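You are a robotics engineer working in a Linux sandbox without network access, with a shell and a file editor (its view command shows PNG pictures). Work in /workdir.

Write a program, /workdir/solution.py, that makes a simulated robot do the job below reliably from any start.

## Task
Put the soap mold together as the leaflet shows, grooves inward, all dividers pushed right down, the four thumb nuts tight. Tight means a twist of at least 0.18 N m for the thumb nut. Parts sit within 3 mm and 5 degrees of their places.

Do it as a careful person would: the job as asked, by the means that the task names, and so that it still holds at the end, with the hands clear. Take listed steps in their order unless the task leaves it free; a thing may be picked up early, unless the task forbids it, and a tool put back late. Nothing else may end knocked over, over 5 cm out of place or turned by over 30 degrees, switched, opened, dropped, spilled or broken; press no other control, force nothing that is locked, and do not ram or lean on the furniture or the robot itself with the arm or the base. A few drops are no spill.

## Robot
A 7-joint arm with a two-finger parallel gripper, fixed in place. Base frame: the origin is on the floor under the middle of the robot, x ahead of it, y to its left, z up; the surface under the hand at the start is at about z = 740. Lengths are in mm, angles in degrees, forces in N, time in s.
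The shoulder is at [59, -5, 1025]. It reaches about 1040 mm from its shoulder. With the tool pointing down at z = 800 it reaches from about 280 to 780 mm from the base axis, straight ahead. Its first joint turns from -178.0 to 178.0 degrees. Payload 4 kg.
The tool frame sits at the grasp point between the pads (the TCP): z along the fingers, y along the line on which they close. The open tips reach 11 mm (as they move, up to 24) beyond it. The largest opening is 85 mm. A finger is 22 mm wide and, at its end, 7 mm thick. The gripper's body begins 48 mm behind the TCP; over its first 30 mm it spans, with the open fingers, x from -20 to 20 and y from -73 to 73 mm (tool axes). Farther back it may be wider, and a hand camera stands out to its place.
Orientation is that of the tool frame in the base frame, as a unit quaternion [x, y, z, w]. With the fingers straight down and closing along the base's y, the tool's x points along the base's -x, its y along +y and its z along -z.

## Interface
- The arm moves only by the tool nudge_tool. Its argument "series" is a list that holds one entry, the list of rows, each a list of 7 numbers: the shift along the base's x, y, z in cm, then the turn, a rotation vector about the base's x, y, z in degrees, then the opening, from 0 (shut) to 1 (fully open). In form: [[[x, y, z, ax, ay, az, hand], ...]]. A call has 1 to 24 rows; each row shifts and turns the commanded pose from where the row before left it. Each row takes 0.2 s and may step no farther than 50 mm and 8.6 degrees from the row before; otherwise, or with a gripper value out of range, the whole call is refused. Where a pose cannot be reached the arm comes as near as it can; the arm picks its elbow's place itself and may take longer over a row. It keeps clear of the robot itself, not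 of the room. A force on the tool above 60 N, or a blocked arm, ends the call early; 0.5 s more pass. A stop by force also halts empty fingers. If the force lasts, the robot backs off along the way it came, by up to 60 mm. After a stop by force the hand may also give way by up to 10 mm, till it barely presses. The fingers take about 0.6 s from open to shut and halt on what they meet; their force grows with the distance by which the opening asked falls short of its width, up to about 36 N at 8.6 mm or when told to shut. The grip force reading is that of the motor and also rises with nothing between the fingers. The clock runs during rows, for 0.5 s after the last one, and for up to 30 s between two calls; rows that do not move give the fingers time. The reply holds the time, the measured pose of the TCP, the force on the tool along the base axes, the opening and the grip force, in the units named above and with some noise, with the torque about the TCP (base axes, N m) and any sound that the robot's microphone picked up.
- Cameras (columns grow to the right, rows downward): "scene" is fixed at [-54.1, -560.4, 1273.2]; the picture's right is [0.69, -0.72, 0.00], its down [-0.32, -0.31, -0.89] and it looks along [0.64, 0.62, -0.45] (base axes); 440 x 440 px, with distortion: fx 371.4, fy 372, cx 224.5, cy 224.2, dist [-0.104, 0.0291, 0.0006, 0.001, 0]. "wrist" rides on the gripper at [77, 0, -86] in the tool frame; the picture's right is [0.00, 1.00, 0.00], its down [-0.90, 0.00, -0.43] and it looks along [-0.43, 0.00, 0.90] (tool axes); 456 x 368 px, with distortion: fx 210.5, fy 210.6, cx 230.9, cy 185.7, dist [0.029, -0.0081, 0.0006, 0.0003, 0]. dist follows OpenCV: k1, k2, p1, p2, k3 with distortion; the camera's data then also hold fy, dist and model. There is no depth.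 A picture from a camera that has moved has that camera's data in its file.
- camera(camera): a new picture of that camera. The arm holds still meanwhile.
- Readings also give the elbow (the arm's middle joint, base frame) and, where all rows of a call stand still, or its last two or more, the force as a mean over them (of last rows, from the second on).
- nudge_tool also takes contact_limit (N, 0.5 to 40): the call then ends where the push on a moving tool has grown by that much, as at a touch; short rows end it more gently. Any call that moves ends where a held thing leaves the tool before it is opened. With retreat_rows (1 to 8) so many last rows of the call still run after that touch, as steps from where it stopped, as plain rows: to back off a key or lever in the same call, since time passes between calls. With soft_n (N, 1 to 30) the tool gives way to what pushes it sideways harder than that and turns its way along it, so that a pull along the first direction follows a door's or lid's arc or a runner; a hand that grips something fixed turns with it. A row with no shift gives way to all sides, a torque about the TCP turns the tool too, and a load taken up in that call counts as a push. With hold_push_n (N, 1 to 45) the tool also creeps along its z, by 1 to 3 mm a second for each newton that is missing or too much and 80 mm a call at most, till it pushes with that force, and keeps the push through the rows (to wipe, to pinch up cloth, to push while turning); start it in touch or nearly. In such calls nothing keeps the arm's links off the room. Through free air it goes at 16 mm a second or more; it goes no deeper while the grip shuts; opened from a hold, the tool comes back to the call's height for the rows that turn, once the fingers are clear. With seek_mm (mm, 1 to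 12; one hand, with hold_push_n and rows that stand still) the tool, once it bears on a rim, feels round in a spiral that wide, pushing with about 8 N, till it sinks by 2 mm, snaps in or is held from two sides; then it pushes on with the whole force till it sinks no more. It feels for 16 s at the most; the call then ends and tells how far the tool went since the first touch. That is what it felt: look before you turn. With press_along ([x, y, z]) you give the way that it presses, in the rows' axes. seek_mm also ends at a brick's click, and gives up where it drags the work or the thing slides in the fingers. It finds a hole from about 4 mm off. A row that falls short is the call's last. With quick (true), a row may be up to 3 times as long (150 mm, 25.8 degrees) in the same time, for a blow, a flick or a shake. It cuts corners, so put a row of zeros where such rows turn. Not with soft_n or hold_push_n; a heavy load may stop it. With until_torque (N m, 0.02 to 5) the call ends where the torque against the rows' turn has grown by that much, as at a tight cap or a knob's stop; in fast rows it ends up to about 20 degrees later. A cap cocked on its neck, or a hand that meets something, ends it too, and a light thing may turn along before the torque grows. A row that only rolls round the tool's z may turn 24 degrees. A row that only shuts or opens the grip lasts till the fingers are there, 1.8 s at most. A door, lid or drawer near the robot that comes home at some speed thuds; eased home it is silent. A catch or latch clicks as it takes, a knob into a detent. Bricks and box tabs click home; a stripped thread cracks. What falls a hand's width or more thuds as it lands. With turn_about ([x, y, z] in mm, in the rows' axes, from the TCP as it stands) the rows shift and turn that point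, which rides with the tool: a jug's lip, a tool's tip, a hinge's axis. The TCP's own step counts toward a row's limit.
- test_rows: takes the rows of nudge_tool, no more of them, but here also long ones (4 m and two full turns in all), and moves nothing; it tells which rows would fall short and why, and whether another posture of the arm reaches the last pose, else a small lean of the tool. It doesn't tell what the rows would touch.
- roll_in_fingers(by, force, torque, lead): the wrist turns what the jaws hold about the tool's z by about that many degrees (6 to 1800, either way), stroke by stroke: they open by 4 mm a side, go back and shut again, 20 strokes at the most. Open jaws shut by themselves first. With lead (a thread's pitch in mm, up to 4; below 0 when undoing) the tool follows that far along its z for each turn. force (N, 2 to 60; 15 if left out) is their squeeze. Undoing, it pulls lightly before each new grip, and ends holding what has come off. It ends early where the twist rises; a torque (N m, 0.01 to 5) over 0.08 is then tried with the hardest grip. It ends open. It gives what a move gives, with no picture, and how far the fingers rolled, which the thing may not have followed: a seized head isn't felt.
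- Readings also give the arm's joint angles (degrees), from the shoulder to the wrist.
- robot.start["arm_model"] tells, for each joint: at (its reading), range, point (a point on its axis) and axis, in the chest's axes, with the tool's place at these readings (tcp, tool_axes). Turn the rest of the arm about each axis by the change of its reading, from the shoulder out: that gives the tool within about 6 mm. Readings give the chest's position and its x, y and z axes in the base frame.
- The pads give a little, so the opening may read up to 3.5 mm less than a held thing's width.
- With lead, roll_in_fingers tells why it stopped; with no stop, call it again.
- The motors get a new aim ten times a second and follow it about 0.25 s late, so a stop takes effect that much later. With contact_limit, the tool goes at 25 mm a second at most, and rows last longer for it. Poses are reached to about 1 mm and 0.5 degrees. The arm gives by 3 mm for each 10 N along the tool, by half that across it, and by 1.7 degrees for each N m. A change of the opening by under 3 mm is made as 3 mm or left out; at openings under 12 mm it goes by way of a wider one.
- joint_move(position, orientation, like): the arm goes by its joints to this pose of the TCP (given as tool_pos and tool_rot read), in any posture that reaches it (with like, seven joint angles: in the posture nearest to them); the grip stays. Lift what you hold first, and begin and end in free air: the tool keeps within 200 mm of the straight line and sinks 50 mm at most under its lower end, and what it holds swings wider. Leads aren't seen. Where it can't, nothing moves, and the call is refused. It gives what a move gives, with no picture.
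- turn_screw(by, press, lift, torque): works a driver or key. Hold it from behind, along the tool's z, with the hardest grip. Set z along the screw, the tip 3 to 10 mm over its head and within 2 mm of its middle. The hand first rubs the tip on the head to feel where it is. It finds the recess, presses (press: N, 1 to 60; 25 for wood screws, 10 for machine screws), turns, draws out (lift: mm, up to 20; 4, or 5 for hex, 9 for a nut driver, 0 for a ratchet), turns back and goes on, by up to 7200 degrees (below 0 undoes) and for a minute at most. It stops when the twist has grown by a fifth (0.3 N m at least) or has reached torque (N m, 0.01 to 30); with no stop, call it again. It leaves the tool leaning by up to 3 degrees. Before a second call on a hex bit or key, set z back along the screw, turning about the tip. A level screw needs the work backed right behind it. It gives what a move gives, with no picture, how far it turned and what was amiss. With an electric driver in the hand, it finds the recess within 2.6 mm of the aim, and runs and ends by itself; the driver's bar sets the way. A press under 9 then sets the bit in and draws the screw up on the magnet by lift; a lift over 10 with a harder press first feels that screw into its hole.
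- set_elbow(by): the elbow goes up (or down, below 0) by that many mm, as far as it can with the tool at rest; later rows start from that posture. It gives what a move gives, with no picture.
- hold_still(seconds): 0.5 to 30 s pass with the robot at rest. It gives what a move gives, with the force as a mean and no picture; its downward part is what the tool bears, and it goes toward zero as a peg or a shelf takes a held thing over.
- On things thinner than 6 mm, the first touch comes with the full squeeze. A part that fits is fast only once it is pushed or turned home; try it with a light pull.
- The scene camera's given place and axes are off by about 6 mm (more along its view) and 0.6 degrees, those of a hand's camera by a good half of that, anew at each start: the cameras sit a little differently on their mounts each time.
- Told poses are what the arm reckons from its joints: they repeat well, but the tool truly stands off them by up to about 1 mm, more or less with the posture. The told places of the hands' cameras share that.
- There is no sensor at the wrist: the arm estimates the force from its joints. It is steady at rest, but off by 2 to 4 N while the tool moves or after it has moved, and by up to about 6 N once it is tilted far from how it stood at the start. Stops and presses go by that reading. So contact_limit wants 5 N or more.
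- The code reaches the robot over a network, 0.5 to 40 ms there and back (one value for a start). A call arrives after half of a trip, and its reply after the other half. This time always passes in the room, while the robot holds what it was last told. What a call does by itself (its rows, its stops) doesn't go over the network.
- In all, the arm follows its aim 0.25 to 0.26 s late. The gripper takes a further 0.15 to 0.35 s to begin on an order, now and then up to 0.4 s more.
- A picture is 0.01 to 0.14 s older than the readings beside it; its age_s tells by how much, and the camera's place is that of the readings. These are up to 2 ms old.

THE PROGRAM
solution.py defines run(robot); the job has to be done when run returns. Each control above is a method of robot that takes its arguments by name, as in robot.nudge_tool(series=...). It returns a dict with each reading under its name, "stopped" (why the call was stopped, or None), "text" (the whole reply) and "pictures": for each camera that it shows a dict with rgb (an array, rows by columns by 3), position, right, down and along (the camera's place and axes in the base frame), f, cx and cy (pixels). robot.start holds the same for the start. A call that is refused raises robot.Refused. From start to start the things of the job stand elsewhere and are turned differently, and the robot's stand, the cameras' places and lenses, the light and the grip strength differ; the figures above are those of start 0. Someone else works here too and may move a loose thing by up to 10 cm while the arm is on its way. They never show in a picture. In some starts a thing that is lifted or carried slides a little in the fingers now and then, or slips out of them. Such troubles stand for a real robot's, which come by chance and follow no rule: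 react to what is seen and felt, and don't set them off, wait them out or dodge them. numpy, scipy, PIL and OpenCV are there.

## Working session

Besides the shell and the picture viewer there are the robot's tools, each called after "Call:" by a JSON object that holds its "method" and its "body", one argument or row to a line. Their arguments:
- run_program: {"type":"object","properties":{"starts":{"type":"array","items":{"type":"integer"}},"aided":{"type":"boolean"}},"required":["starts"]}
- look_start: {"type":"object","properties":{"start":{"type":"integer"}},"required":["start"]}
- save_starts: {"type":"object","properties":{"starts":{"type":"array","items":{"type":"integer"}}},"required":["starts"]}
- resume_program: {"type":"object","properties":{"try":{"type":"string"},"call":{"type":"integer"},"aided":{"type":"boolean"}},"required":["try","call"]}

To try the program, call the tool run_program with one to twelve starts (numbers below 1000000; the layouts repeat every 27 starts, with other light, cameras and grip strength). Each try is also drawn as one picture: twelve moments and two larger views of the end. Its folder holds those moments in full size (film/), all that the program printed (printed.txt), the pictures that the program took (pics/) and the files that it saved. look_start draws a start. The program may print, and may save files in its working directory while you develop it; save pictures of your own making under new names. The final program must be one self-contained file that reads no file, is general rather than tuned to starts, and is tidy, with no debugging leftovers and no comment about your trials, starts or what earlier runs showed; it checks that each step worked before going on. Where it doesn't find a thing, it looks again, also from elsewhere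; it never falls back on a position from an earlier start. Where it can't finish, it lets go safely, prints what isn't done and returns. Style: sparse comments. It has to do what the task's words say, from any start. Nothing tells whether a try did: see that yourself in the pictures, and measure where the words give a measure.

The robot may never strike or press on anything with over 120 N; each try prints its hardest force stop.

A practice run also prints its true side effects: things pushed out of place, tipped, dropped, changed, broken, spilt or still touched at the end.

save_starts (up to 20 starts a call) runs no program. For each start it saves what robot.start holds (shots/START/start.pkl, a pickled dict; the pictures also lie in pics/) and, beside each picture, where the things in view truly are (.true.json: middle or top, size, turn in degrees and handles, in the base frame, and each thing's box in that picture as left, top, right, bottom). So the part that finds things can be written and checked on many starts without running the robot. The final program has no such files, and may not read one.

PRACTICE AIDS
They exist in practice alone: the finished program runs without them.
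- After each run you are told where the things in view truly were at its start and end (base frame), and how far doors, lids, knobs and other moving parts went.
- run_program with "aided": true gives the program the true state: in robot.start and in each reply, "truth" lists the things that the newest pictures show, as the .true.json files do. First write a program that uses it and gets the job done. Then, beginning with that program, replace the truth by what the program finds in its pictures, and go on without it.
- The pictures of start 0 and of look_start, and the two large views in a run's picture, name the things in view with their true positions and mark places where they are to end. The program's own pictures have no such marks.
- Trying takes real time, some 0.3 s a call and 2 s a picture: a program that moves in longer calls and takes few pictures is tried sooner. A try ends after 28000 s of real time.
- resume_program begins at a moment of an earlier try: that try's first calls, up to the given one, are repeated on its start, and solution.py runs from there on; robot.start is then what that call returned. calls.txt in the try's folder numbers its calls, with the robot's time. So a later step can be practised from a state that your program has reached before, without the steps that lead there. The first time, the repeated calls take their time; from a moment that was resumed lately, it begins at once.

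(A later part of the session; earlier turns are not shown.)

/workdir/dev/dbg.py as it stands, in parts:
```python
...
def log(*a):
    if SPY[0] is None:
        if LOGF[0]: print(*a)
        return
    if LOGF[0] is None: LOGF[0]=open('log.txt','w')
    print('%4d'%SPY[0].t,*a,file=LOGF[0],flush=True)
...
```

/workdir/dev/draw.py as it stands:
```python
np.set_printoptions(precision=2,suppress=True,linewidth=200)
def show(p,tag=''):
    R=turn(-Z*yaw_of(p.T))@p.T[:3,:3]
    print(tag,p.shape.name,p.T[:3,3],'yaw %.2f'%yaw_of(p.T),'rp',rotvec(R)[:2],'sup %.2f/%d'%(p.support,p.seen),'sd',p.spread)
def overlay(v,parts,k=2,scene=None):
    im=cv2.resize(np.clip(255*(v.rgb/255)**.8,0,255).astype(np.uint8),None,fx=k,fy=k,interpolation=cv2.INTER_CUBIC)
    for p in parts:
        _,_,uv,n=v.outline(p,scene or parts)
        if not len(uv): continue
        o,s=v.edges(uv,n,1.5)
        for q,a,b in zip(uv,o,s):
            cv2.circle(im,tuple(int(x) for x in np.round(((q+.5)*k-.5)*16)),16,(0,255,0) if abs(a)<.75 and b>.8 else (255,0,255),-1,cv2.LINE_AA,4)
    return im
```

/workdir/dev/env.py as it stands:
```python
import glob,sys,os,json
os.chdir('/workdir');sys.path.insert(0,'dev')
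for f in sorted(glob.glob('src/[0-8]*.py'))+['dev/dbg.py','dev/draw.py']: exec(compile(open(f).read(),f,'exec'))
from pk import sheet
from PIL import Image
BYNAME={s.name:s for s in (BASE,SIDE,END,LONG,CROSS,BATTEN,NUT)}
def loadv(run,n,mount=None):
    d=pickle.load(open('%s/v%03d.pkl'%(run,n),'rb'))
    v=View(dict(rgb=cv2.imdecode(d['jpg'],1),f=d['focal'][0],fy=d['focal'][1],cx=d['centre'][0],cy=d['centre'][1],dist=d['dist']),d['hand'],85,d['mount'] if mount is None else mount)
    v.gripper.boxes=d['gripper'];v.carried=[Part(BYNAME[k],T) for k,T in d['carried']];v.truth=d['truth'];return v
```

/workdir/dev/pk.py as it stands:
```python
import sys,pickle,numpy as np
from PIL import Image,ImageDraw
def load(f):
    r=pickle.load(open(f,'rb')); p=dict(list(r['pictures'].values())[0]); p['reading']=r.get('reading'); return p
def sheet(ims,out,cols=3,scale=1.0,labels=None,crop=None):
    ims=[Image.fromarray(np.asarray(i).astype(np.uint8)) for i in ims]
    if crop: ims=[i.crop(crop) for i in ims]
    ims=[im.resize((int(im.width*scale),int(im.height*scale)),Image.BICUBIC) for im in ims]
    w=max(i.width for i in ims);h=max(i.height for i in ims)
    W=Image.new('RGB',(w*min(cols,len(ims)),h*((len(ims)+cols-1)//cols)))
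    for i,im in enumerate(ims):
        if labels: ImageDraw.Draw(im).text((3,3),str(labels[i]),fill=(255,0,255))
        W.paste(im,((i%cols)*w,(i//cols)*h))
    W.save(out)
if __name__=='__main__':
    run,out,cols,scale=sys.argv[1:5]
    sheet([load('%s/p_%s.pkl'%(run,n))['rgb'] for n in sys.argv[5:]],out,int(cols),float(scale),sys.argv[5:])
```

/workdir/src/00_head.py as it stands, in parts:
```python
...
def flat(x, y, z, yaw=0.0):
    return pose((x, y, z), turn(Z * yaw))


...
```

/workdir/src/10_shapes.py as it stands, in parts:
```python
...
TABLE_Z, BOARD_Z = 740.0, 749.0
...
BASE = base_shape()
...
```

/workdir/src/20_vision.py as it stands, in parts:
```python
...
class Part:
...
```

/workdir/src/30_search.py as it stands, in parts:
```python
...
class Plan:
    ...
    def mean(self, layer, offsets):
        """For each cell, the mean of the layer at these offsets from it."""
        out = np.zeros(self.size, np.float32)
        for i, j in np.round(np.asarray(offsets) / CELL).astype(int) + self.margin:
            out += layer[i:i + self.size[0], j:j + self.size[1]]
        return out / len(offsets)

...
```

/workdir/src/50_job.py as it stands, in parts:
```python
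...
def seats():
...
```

```bash
cd /workdir; cat > dev/st.py <<'E'
import sys,re,glob,numpy as np
np.set_printoptions(precision=1,suppress=True,linewidth=200)
for r in sorted(glob.glob('runs/%s_*'%sys.argv[1])):
    D={}
    for l in open(r+'/log.txt'):
        m=re.match(r'\s*\d+\s+(base|level|above|found|track|stayed) .*true d \[([^\]]*)\]',l)
        if m:
            d=np.array(m[2].split(),float)
            if abs(d).max()<6: D.setdefault(m[1],[]).append(d[:2])
    print(r,' '.join('%s %s±%s'%(k,np.mean(v,0),np.std(v,0)) for k,v in D.items()))
    if len(sys.argv)>2: print('   track',' '.join(str(v) for v in D.get('track',[])));print('   stay ',' '.join(str(v) for v in D.get('stayed',[])))
E
python3 dev/st.py 013 1; python3 dev/st.py 012;  sed -n '/=== seat 11/,$p' runs/013_start6/log.txt | cut -c1-150;  sed -n '/=== seat 6/,/=== seat 11/p' runs/013_start11/log.txt | grep "seat\|feel\|sink" | cut -c1-90
```

```text
runs/013_start1 base [0.3 0. ]±[0. 0.] level [-0.5  0.4]±[0. 0.] above [-0.3  0. ]±[0. 0.] found [-0.4  0. ]±[0. 0.] stayed [-0.1 -0.7]±[0. 0.] track [-0.3 -0.7]±[0. 0.]
   track [-0.3 -0.7]
   stay  [-0.1 -0.7]
runs/013_start11 base [0.6 0. ]±[0. 0.] level [0.9 0. ]±[0.4 0.4] above [1. 0.]±[0.4 0.3] found [0.9 0.1]±[0.3 0.3] stayed [0.6 0.2]±[1.4 0.6] track [1.1 0.4]±[0.9 0.2]
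   track [1.8 0.2] [ 1.4 -0.1] [-0.4  0.4] [-0.7  0.6] [ 0.2 -0. ] [0.4 0.5] [0.8 0.3] [1.2 0.2] [2.2 0.3] [1.6 0.5] [1.6 0.3] [2.  0.6] [1.7 0.7] [1.9 0.6]
   stay  [ 0.9 -0. ] [-3.4  0.4] [ 0.1 -0.6] [0.7 0.4] [-0.4  0.5] [-0.2  1. ] [1.8 0.4] [1.5 0.2] [1.6 0.3] [1.6 0. ] [1.4 1.4] [ 1.1 -1. ]
runs/013_start19 base [ 0.5 -0.4]±[0. 0.] level [0.4 0.1]±[0.  0.1] above [0.8 0.3]±[0.1 0.2] found [0.8 0.2]±[0.2 0.2] stayed [0.9 0.2]±[1.4 0.8] track [ 0.8 -0.1]±[0.5 0.1]
   track [0.6 0. ] [ 1.2 -0.1] [ 1.4 -0.4] [ 0.2 -0.1]
   stay  [2.5 0.6] [2.3 0.4] [-1.2  1.2] [ 1.1 -0.3] [-0.2 -1.1]
runs/013_start4 base [0.2 0. ]±[0. 0.] level [ 0.2 -0.2]±[0.1 0.1] above [ 0.1 -0.2]±[0.2 0.2] found [ 0.2 -0.2]±[0.1 0.1] stayed [ 0.7 -0.1]±[0.7 0.5] track [ 0.5 -0.5]±[0.1 0.1]
   track [ 0.6 -0.7] [ 0.5 -0.5] [ 0.6 -0.6] [ 0.3 -0.3]
   stay  [1.9 0.2] [0.1 0.6] [ 0.1 -0.9] [ 0.8 -0.2] [0.4 0. ]
runs/013_start6 base [0.1 1.2]±[0. 0.] level [0.5 0.7]±[0.7 0.4] above [0.7 0.5]±[0.8 0.3] found [0.7 0.5]±[0.4 0.3] stayed [-1.2  0.9]±[1.5 0.8] track [-0.6  0.8]±[0.7 0.8]
   track [0.4 0.8] [0.4 0.4] [-1.2  0.3] [-1.6  0.2] [ 0.1 -0.1] [ 0.3 -0.5] [-0.8 -0.1] [-0.7  0.1] [-0.2  2.6] [-0.4  1.7] [-0.7  1. ] [-1.5  1. ] [-1.4  1.4] [-1.2  1.3] [-0.9  1.2]
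   stay  [1.4 1. ] [-4.6  0.9] [-3.3  0.6] [-0.6 -1.1] [0.9 0.7] [-1.5  1.1] [-1.3  1.9] [-1.8  2.5] [-0.8  1. ] [-0.6  0.3] [-0.8  0.6] [-1.8  0.7] [-0.6  1.1]
runs/013_start9 base [0.4 0.4]±[0. 0.] level [0.6 0.7]±[0. 0.] above [0.1 0.5]±[0. 0.] found [0.2 0.5]±[0. 0.] stayed [1.1 0.7]±[0. 0.] track [0.1 0.3]±[0. 0.]
   track [0.1 0.3]
   stay  [1.1 0.7]
runs/012_start11 base [0.4 0.1]±[0. 0.] level [ 1.4 -0.1]±[0.5 0. ] above [1.6 0.1]±[0. 0.] found [1.9 0. ]±[0. 0.] stayed [2.2 0.6]±[0. 0.] track [1.2 0.9]±[0. 0.]
runs/012_start19 base [ 0.5 -0.3]±[0. 0.] level [0.3 0.3]±[0.1 0.2] above [0.9 0.3]±[0.2 0.2] found [0.8 0.3]±[0.2 0.2] stayed [0.  0.5]±[1.4 0.4] track [0.6 0. ]±[0.4 0.2]
runs/012_start4 base [0.1 0. ]±[0. 0.] level [ 0.1 -0.3]±[0.1 0.1] above [ 0.1 -0. ]±[0.1 0.2] found [ 0.1 -0.1]±[0.1 0.2] stayed [-0.1  0.2]±[1.2 0.5] track [-0.2 -0.6]±[0.1 0.3]
runs/012_start6 base [-0.1  0.6]±[0. 0.] level [0.1 0.2]±[0.5 0.3] above [ 0.5 -0.1]±[0.3 0.1] found [ 0.3 -0.1]±[0.3 0.1] stayed [0.1 0.6]±[1.8 0.5] track [-0.6  0. ]±[0.7 0.5]
runs/012_start9 base [0.4 0.5]±[0. 0.] level [0.9 0.6]±[0. 0.] above [0. 0.]±[0. 0.] found [0.3 0. ]±[0. 0.] stayed [ 1.2 -0.5]±[0. 0.] track [0.5 0.4]±[0. 0.]
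 645 === seat 11 nut call 488
 650       view 101 call 490
 651       view 102 call 492
 651   near nut [894.   83.9 747.4] yaw 2.91 rp [-2.5 81.6] sup 0.55/110 | true d [424.4 -32.4  -7.5] yaw 158 tilt 0
 651     cand nut [991.2  88.5 757.4] yaw -91.57 rp [ 1.  89.8] sup 0.43/101 | true d [513.8 -36.    1.4] yaw 158 tilt 0
 651     cand nut [1020.9   88.4  752.4] yaw -90.49 rp [ 0.4 88.2] sup 0.33/100 | true d [543.8 -36.1  -3.4] yaw 158 tilt 0
 651     cand nut [874.7  76.  754.2] yaw 2.49 rp [-2.2 89.9] sup 0.59/126 | true d [405.1 -40.3  -1.8] yaw 158 tilt 0
 651     cand nut [885.5 113.7 748.5] yaw 90.01 rp [  0.8 -64.6] sup 0.47/148 | true d [408.6 -10.1  -4.3] yaw 158 tilt 0
 651     cand nut [968.3 114.5 752.3] yaw -88.26 rp [-1.4 85.1] sup 0.57/136 | true d [491.7 -10.   -3.1] yaw 158 tilt 0
 651   level nut [894.1  83.6 745.9] yaw 2.90 rp [-2.9 81.6] sup 0.59/109 | true d [424.5 -32.5  -9. ] yaw 158 tilt 0 False
 651 RETRY a nut cannot be reached
 654       view 103 call 495
 656       view 104 call 497
 656   near nut [896.6  84.1 747.3] yaw -0.01 rp [-2.8 30.3] sup 0.39/149 | true d [423.4 -32.5  -2.2] yaw 158 tilt 0
 656     cand nut [853.9 213.2 754.8] yaw -4.13 rp [-2.3 89.9] sup 0.46/80 | true d [385.4  11.   -1.2] yaw -22 tilt 0
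 656     cand nut [929.5 155.8 750.8] yaw 0.44 rp [ -3.6 -69.7] sup 0.41/150 | true d [445.4  39.3  -2.6] yaw 158 tilt 0
 656     cand nut [884.4 112.7 748.5] yaw 90.01 rp [ -0.8 -65.8] sup 0.42/141 | true d [407.3 -11.1  -4.4] yaw 158 tilt 0
 656     cand nut [967.6 105.  747. ] yaw 179.86 rp [ 4.7 27.2] sup 0.50/116 | true d [487.2 -11.4  -2.4] yaw 158 tilt 0
 656     cand nut [885.6  68.4 748.8] yaw -86.46 rp [-1.1 89.6] sup 0.38/96 | true d [409.2 -56.   -7.2] yaw 158 tilt 0
 656 RETRY the nut is not where it was
 662       view 105 call 500
 664    STOP stopped in row 5: the force on the tool passed its limit at 62 N (the readings are from after the stop); the commanded pose is now the me
 664 RETRY the arm was stopped on its way
 666       view 106 call 504
 668       view 107 call 506
 668   near nut [674.1 788.2 739.6] yaw 90.24 rp [ 3.7 36. ] sup 0.33/144 | true d [209.6 533.6 -10.4] yaw 75 tilt 0
 668     cand nut [624.1 796.8 746.7] yaw -0.16 rp [ -5.2 -63.7] sup 0.32/152 | true d [152.4 538.6  -6. ] yaw 75 tilt 0
 668     cand nut [547.7 900.2 743.8] yaw -0.07 rp [-6.5 31.2] sup 0.14/141 | true d [ 86.6 642.1  -5.8] yaw 75 tilt 0
 668     cand nut [585.9 810.9 749.1] yaw -89.91 rp [-0.6 15.2] sup 0.33/87 | true d [121.  549.9   0.4] yaw 75 tilt 0
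 668     cand nut [789.4 804.7 750.7] yaw 90.67 rp [ -1.3 -80.5] sup 0.37/104 | true d [324.3 538.3  -4. ] yaw 75 tilt 0
 668     cand nut [689.4 796.5 752.1] yaw 0.02 rp [  0.4 -59.6] sup 0.31/143 | true d [217.9 537.5  -0.1] yaw 75 tilt 0
 668 RETRY the nut is not where it was
 668 TROUBLE the nut is not where it was
 431 === seat 6 cross divider call 312
 456     feel 45.0 0 [0 0] lag [ 0.   -0.61] F [ 0.  -0.6  1.4]
 458     feel 45.0 1 [0 0] lag [-0.6 -0.6] F [ 0.7 -0.5  1.2]
 464     sink (0, 0) level -0.0 lag [4. 4.] F [-1.2 -0.3  8.3] False
 473 === seat 7 cross divider call 346
 499     feel 45.0 0 [0 0] lag [-0.82 -0.78] F [ 0.3 -0.9  0.4]
 501     feel 45.0 1 [0 0] lag [0.36 0.04] F [ 0.5 -0.7 -0.2]
 508     sink (0, 0) level -0.1 lag [4.06 3.74] F [-1.  -0.4  6. ] False
 518 === seat 8 cross divider call 380
 544     feel 45.0 0 [0 0] lag [-0.2  -0.81] F [-0.3 -0.1  1.1]
 545     feel 45.0 1 [0 0] lag [-0.36 -0.04] F [ 0.5 -0.3  0.8]
 552     sink (0, 0) level 0.1 lag [4.1 4.1] F [-0.5 -0.4  6.4] False
 561 === seat 9 batten call 414
 587     feel 25.0 0 [0 0] lag [ 0.43 -0.17] F [-0.2  0.1  0.2]
 588     feel 25.0 1 [0 0] lag [ 0.45 -0.36] F [ 0.  -0.1  0.3]
 593     feel 6.0 0 [0 0] lag [3.32 1.28] F [-1.4 -0.8  4.1]
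 595     feel 6.0 0 [1.1 0. ] lag [3.22 1.17] F [ 0.  -0.5  2.8]
 596     feel 6.0 0 [0.55 0.95] lag [2.96 0.48] F [-1.6 -1.8  3.8]
 598     feel 6.0 0 [-0.55  0.95] lag [2.62 0.57] F [-2.  -1.5  1.4]
 599     feel 6.0 0 [-1.1  0. ] lag [2.13 0.8 ] F [-3.9  0.5  2. ]
 601     feel 6.0 0 [-0.55 -0.95] lag [1.53 0.2 ] F [-1.5  0.   2.8]
 602     feel 6.0 0 [ 0.55 -0.95] lag [-0.81 -0.61] F [-0.2 -0.5  0.7]
 604     feel 6.0 1 [0 0] lag [2.18 3.67] F [ 0.1 -2.   3.8]
 605     feel 6.0 1 [1.1 0. ] lag [1.08 3.3 ] F [-1.3 -2.   4. ]
 607     feel 6.0 1 [0.55 0.95] lag [1.48 3.33] F [-0.7 -3.   3.5]
 608     feel 6.0 1 [-0.55  0.95] lag [1.58 3.07] F [-0.2 -2.   3.2]
 610     feel 6.0 1 [-1.1  0. ] lag [1.51 2.94] F [ 0.9 -0.6  3.1]
 612     feel 6.0 1 [-0.55 -0.95] lag [-0.29 -0.31] F [ 0.1 -0.1  0.4]
 614     sink (0, 0) level -0.2 lag [4.21 3.47] F [-1.4 -1.   7.6] False
 622 === seat 10 batten call 462
 670     feel 25.0 1 [0 0] lag [ 0.02 -0.01] F [-0.8 -0.4  1.6]
 671     feel 25.0 0 [0 0] lag [-0.05 -0.39] F [-0.5 -0.4  1.4]
 676     feel 6.0 1 [0 0] lag [-0.74 -0.42] F [-0.4 -0.1  0.7]
 678     feel 6.0 0 [0 0] lag [-0.41 -0.4 ] F [-0.8  0.1  0.3]
 680     sink (0, 0) level 0.0 lag [4. 4.] F [-1.8 -0.4  6.2] False
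 688 === seat 11 nut call 515
```

```bash
cd /workdir; cat > dev/t8.py <<'E'
exec(open('dev/env.py').read())
import re
def checks(r):
    out=[];last=[];k=0;done=0
    for l in open(r+'/log.txt'):
        m=re.search(r'view (\d+)',l)
        if m: last=(last+[int(m[1])])[-2:]
        m=re.search(r'=== seat (\d+)',l)
        if m: k=done=int(m[1])
        if ' press ' in l: done=k+1
        m=re.search(r'track mold \[([^\]]*)\] yaw (\S+)',l)
        if m: out.append((last,done,flat(*np.array(m[1].split(),float)[:2],BOARD_Z,float(m[2]))))
    return out
def nominal(T,n): return [Part(BASE,T)]+[Part(s.shape,T@s.T) for s in seats()[:n]]
def tb(v): return np.array([t['centre'][:2] for t in v.truth if t['name']=='mold base'][0])
if __name__=='__main__' and len(sys.argv)>1:
    ims=[]
    for r,i in (('runs/013_start11',8),('runs/013_start6',2)):
        ns,n,T=checks(r)[i]
        vs=[loadv(r,k) for k in ns];T[:2,3]=tb(vs[0])+[.5,.3];ps=nominal(T,n)
        ims+=[overlay(v,ps) for v in vs]
    sheet(ims,'v/a.png',2,1)
E
python3 dev/t8.py 1
```

```text
(no output)
```

View /workdir/v/a.png

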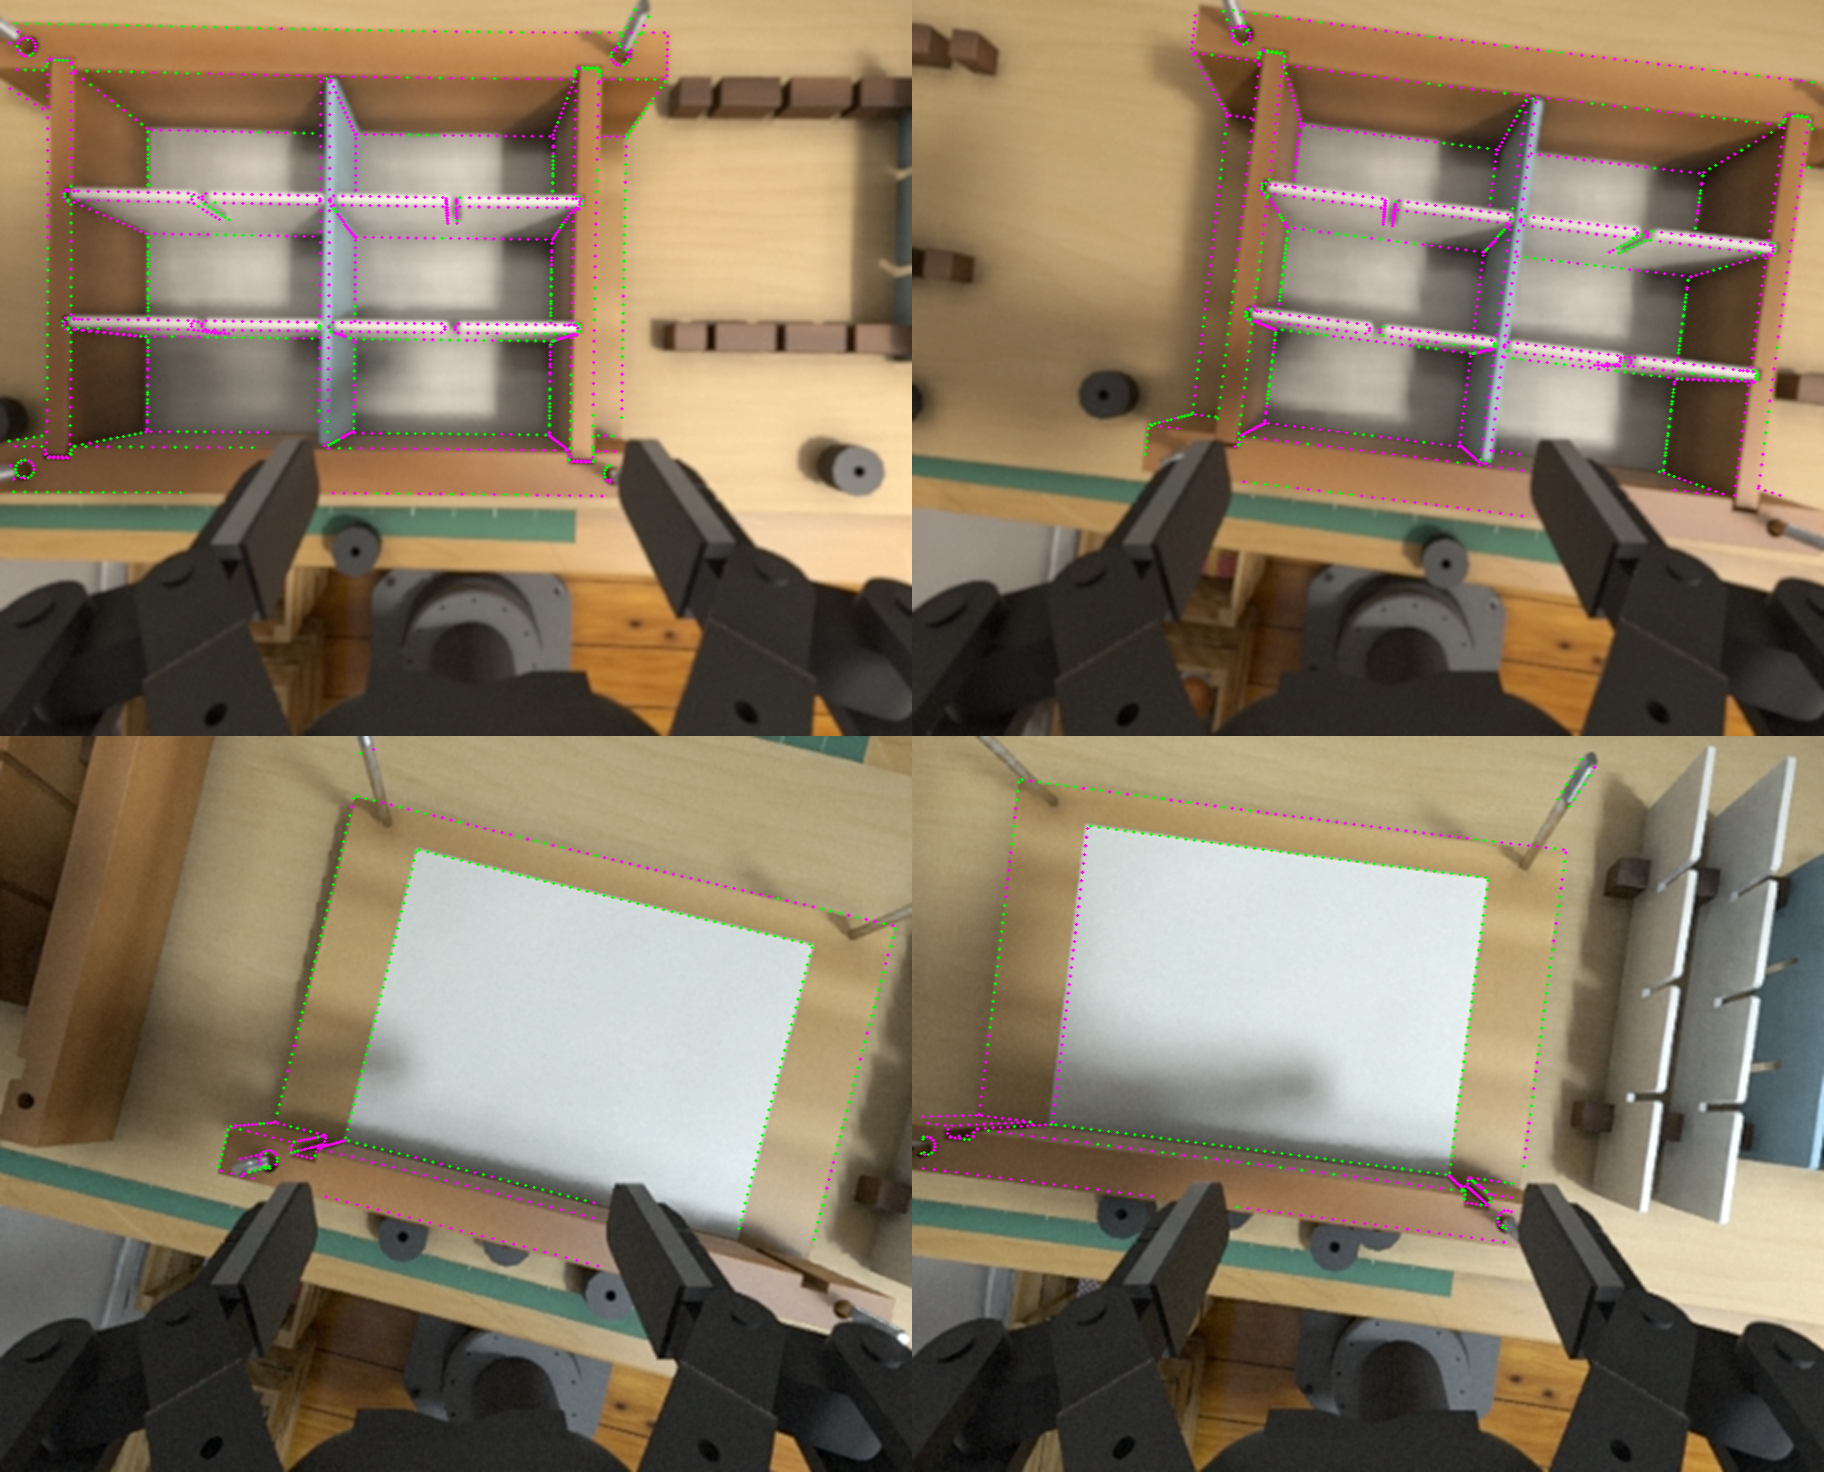

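```bash
cd /workdir; wc -l src/*.py dev/*.py; cat src/00_head.py src/10_shapes.py
```

```text
    68 src/00_head.py
   141 src/10_shapes.py
   179 src/20_vision.py
   159 src/30_search.py
   120 src/40_arm.py
    57 src/45_grasp.py
   614 src/50_job.py
    10 dev/a4.py
    61 dev/dbg.py
    13 dev/draw.py
    13 dev/e1.py
    18 dev/e2.py
    27 dev/e3.py
    22 dev/e4.py
    97 dev/e5.py
    14 dev/e6.py
    10 dev/env.py
    19 dev/kin.py
    32 dev/lib0.py
    38 dev/lib1.py
    61 dev/m0.py
    11 dev/m1.py
    23 dev/m2.py
    60 dev/m3.py
    12 dev/mont.py
    17 dev/pk.py
    11 dev/st.py
    18 dev/t1.py
    50 dev/t2.py
    19 dev/t3.py
    27 dev/t4.py
    20 dev/t5.py
    25 dev/t6.py
    12 dev/t7.py
    22 dev/t8.py
     9 dev/vw.py
  2109 total
"""Assembles the soap mold: sides, ends, long dividers, cross dividers, battens, thumb nuts.

Parts are found with the wrist camera by fitting their edge models. Lengths are in mm, angles in
degrees, poses are 4 x 4 matrices in the base frame.
"""
from itertools import product

import cv2
import numpy as np
from scipy.ndimage import gaussian_filter1d
from scipy.spatial.transform import Rotation

X, Y, Z = np.eye(3)


def turn(vector):
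    return Rotation.from_rotvec(np.asarray(vector, float), degrees=True).as_matrix()


def rotvec(R):
    return Rotation.from_matrix(R[:3, :3]).as_rotvec(degrees=True)


def pose(p=(0, 0, 0), R=np.eye(3)):
    T = np.eye(4)
    T[:3, :3], T[:3, 3] = R, p
    return T


def flat(x, y, z, yaw=0.0):
    return pose((x, y, z), turn(Z * yaw))


def inv(T):
    return pose(-T[:3, :3].T @ T[:3, 3], T[:3, :3].T)


def apply(T, points):
    return np.asarray(points, float) @ T[:3, :3].T + T[:3, 3]


def shifted(T, by):
    return pose(T[:3, 3] + by, T[:3, :3])


def heading(v):
    return float(np.degrees(np.arctan2(v[1], v[0])))


def yaw_of(T):
    return heading(T[:3, 0])


def tilt_of(T):
    return float(np.degrees(np.arccos(np.clip(T[2, 2], -1, 1))))


def wrap(angle):
    return (angle + 180) % 360 - 180


def norm(v):
    return float(np.linalg.norm(v))


def unit(v):
    return v / np.maximum(np.linalg.norm(v, axis=-1, keepdims=True), 1e-9)


# ---------------------------------------------------------------- shapes
# A part's origin is the middle of its underside; x runs along it and its grooves face +y.

TABLE_Z, BOARD_Z = 740.0, 749.0
BASE_H, WALL_H, BATTEN_H, NUT_H = 18.0, 45.0, 10.0, 15.0
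STUD_X, STUD_Y, STUD_TOP = 129.5, 92.0, 88.0
STUD_STEPS = np.array([STUD_TOP, 69.0])
END_X, LONG_Y, CROSS_X = 115.3, 28.0, 56.0
NUT_R = 13.8
LINER = (220.4, 164.4)
STUDS = [(sx * STUD_X, sy * STUD_Y) for sx in (-1, 1) for sy in (-1, 1)]


class Shape:
    """Points on a part's edges with their directions, and boxes that stand for its bulk."""

    def __init__(self, name, length, width, height):
        self.name, self.length, self.width, self.height = name, length, width, height
        self.points, self.tangents = np.zeros((0, 3)), np.zeros((0, 3))
        self.tags, self.boxes, self.barrels = np.zeros(0, 'U6'), np.zeros((0, 2, 3)), []

    def add(self, points, tangents, tag):
        self.points = np.vstack([self.points, points])
        self.tangents = np.vstack([self.tangents, tangents])
        self.tags = np.append(self.tags, [tag] * len(points))

    def line(self, a, b, tag):
        a, b = np.array(a, float), np.array(b, float)
        size = norm(b - a)
        count = max(2, int(size / 2 if size < 12 else 3 + size / 5))
        margin = min(1.5, 0.35 * size) / size
        self.add(a + np.linspace(margin, 1 - margin, count)[:, None] * (b - a),
                 np.tile((b - a) / size, (count, 1)), tag)

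    def loop(self, corners, z, tag):
        for a, b in zip(corners, corners[1:] + corners[:1]):
            self.line((*a, z), (*b, z), tag)

    def circle(self, x, y, z, radius, count, tag):
        a = np.arange(count) * 2 * np.pi / count
        self.add(np.c_[x + radius * np.cos(a), y + radius * np.sin(a), 0 * a + z],
                 np.c_[-np.sin(a), np.cos(a), 0 * a], tag)

    def prism(self, corners, height):
        self.loop(corners, height, 'top')
        self.loop(corners, 0.0, 'foot')
        for c in corners:
            self.line((*c, 0), (*c, height), 'post')

    def box(self, x0, x1, y0, y1, z0, z1):
        self.boxes = np.r_[self.boxes, [[[x0, y0, z0], [x1, y1, z1]]]]


def rectangle(length, width):
    x, y = length / 2, width / 2
    return [(-x, -y), (x, -y), (x, y), (-x, y)]


def spans(length, gaps, gap):
    cuts = [-length / 2] + [g + s * gap / 2 for g in gaps for s in (-1, 1)] + [length / 2]
    return list(zip(cuts[::2], cuts[1::2]))


def grooved_board(name, length, width, at, groove, depth, hole=0.0, hole_at=STUD_X):
    s, y = Shape(name, length, width, WALL_H), width / 2
    corners = rectangle(length, width)[:3]
    for g in (at, -at):
        corners += [(g + groove / 2, y), (g + groove / 2, y - depth),
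                    (g - groove / 2, y - depth), (g - groove / 2, y)]
    s.prism(corners + [(-length / 2, y)], WALL_H)
    s.box(-length / 2, length / 2, -y, y - depth, 0, WALL_H)
    for a, b in spans(length, (-at, at), groove):
        s.box(a, b, -y, y, 0, WALL_H)
    for x in (-hole_at, hole_at) if hole else ():
        s.circle(x, 0, WALL_H, hole / 2, 16, 'hole')
    return s


def divider(name, length, slots, upward, slot=4.6, width=4.0):
    s, y, half = Shape(name, length, width, WALL_H), width / 2, WALL_H / 2
    cut, whole = (WALL_H, 0.0) if upward else (0.0, WALL_H)
    s.loop(rectangle(length, width), whole, 'foot' if upward else 'top')
    s.box(-length / 2, length / 2, -y, y, min(whole, half), max(whole, half))
    for a, b in spans(length, slots, slot):
        corners = [(a, -y), (b, -y), (b, y), (a, y)]
        s.loop(corners, cut, 'top' if upward else 'foot')
        s.box(a, b, -y, y, 0, WALL_H)
        for c in corners:
            s.line((*c, cut), (*c, whole if abs(c[0]) == length / 2 else half), 'post')
    return s


def batten_shape(hole=8.0, hole_at=STUD_Y, length=204.0, width=34.0):
    s = Shape('batten', length, width, BATTEN_H)
    s.prism(rectangle(length, width), BATTEN_H)
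    s.box(-length / 2, length / 2, -width / 2, width / 2, 0, BATTEN_H)
    for x in (-hole_at, hole_at):
        s.circle(x, 0, BATTEN_H, hole / 2, 16, 'hole')
    return s


def base_shape(liner=LINER, liner_z=BASE_H + 0.2, stud_x=STUD_X, stud_y=STUD_Y, top=STUD_TOP):
    s = Shape('base', 300.0, 204.0, BASE_H)
    s.prism(rectangle(300.0, 204.0), BASE_H)
    s.box(-150, 150, -102, 102, 0, BASE_H)
    s.loop(rectangle(*liner), liner_z, 'liner')
    s.barrels = [(sx * stud_x, sy * stud_y, 3.0, top - 24, top - 3) for sx in (-1, 1) for sy in (-1, 1)]
    return s


def nut_shape(radius=NUT_R, hole=6.0):
    s = Shape('nut', 2 * radius, 2 * radius, NUT_H)
    for z in (0.0, NUT_H):
        s.circle(0, 0, z, radius, 36, 'rim')
        s.circle(0, 0, z, hole / 2, 12, 'hole')
    s.barrels = [(0, 0, radius, 2, NUT_H - 2)]
    for a in np.radians([15, 30, 45, 60, 75]):
        x, y = radius * np.cos(a), radius * np.sin(a)
        s.box(-x, x, -y, y, 0, NUT_H)
    return s


def board_shape():
    s, top = Shape('board', 880.0, 340.0, BOARD_Z - TABLE_Z), BOARD_Z - TABLE_Z
    s.loop(rectangle(s.length, s.width), top, 'top')
    s.box(-440, 440, -170, 170, 0, top)
    for x0, x1, y in ((180, 372, 68), (180, 372, -68), (-375, -290, 60), (-375, -290, -60)):
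        s.box(x0, x1, y - 8, y + 8, top, top + 13)
    return s


BOARD = board_shape()
BASE = base_shape()
SIDE = grooved_board('side', 300.0, 20.0, END_X, 11.2, 5.0, hole=8.0)
END = grooved_board('end', 173.0, 10.0, LONG_Y, 5.0, 3.5)
LONG = divider('long divider', 226.0, (-CROSS_X, 0, CROSS_X), True)
CROSS = divider('cross divider', 162.0, (-LONG_Y, LONG_Y), False)
BATTEN = batten_shape()
NUT = nut_shape()
```

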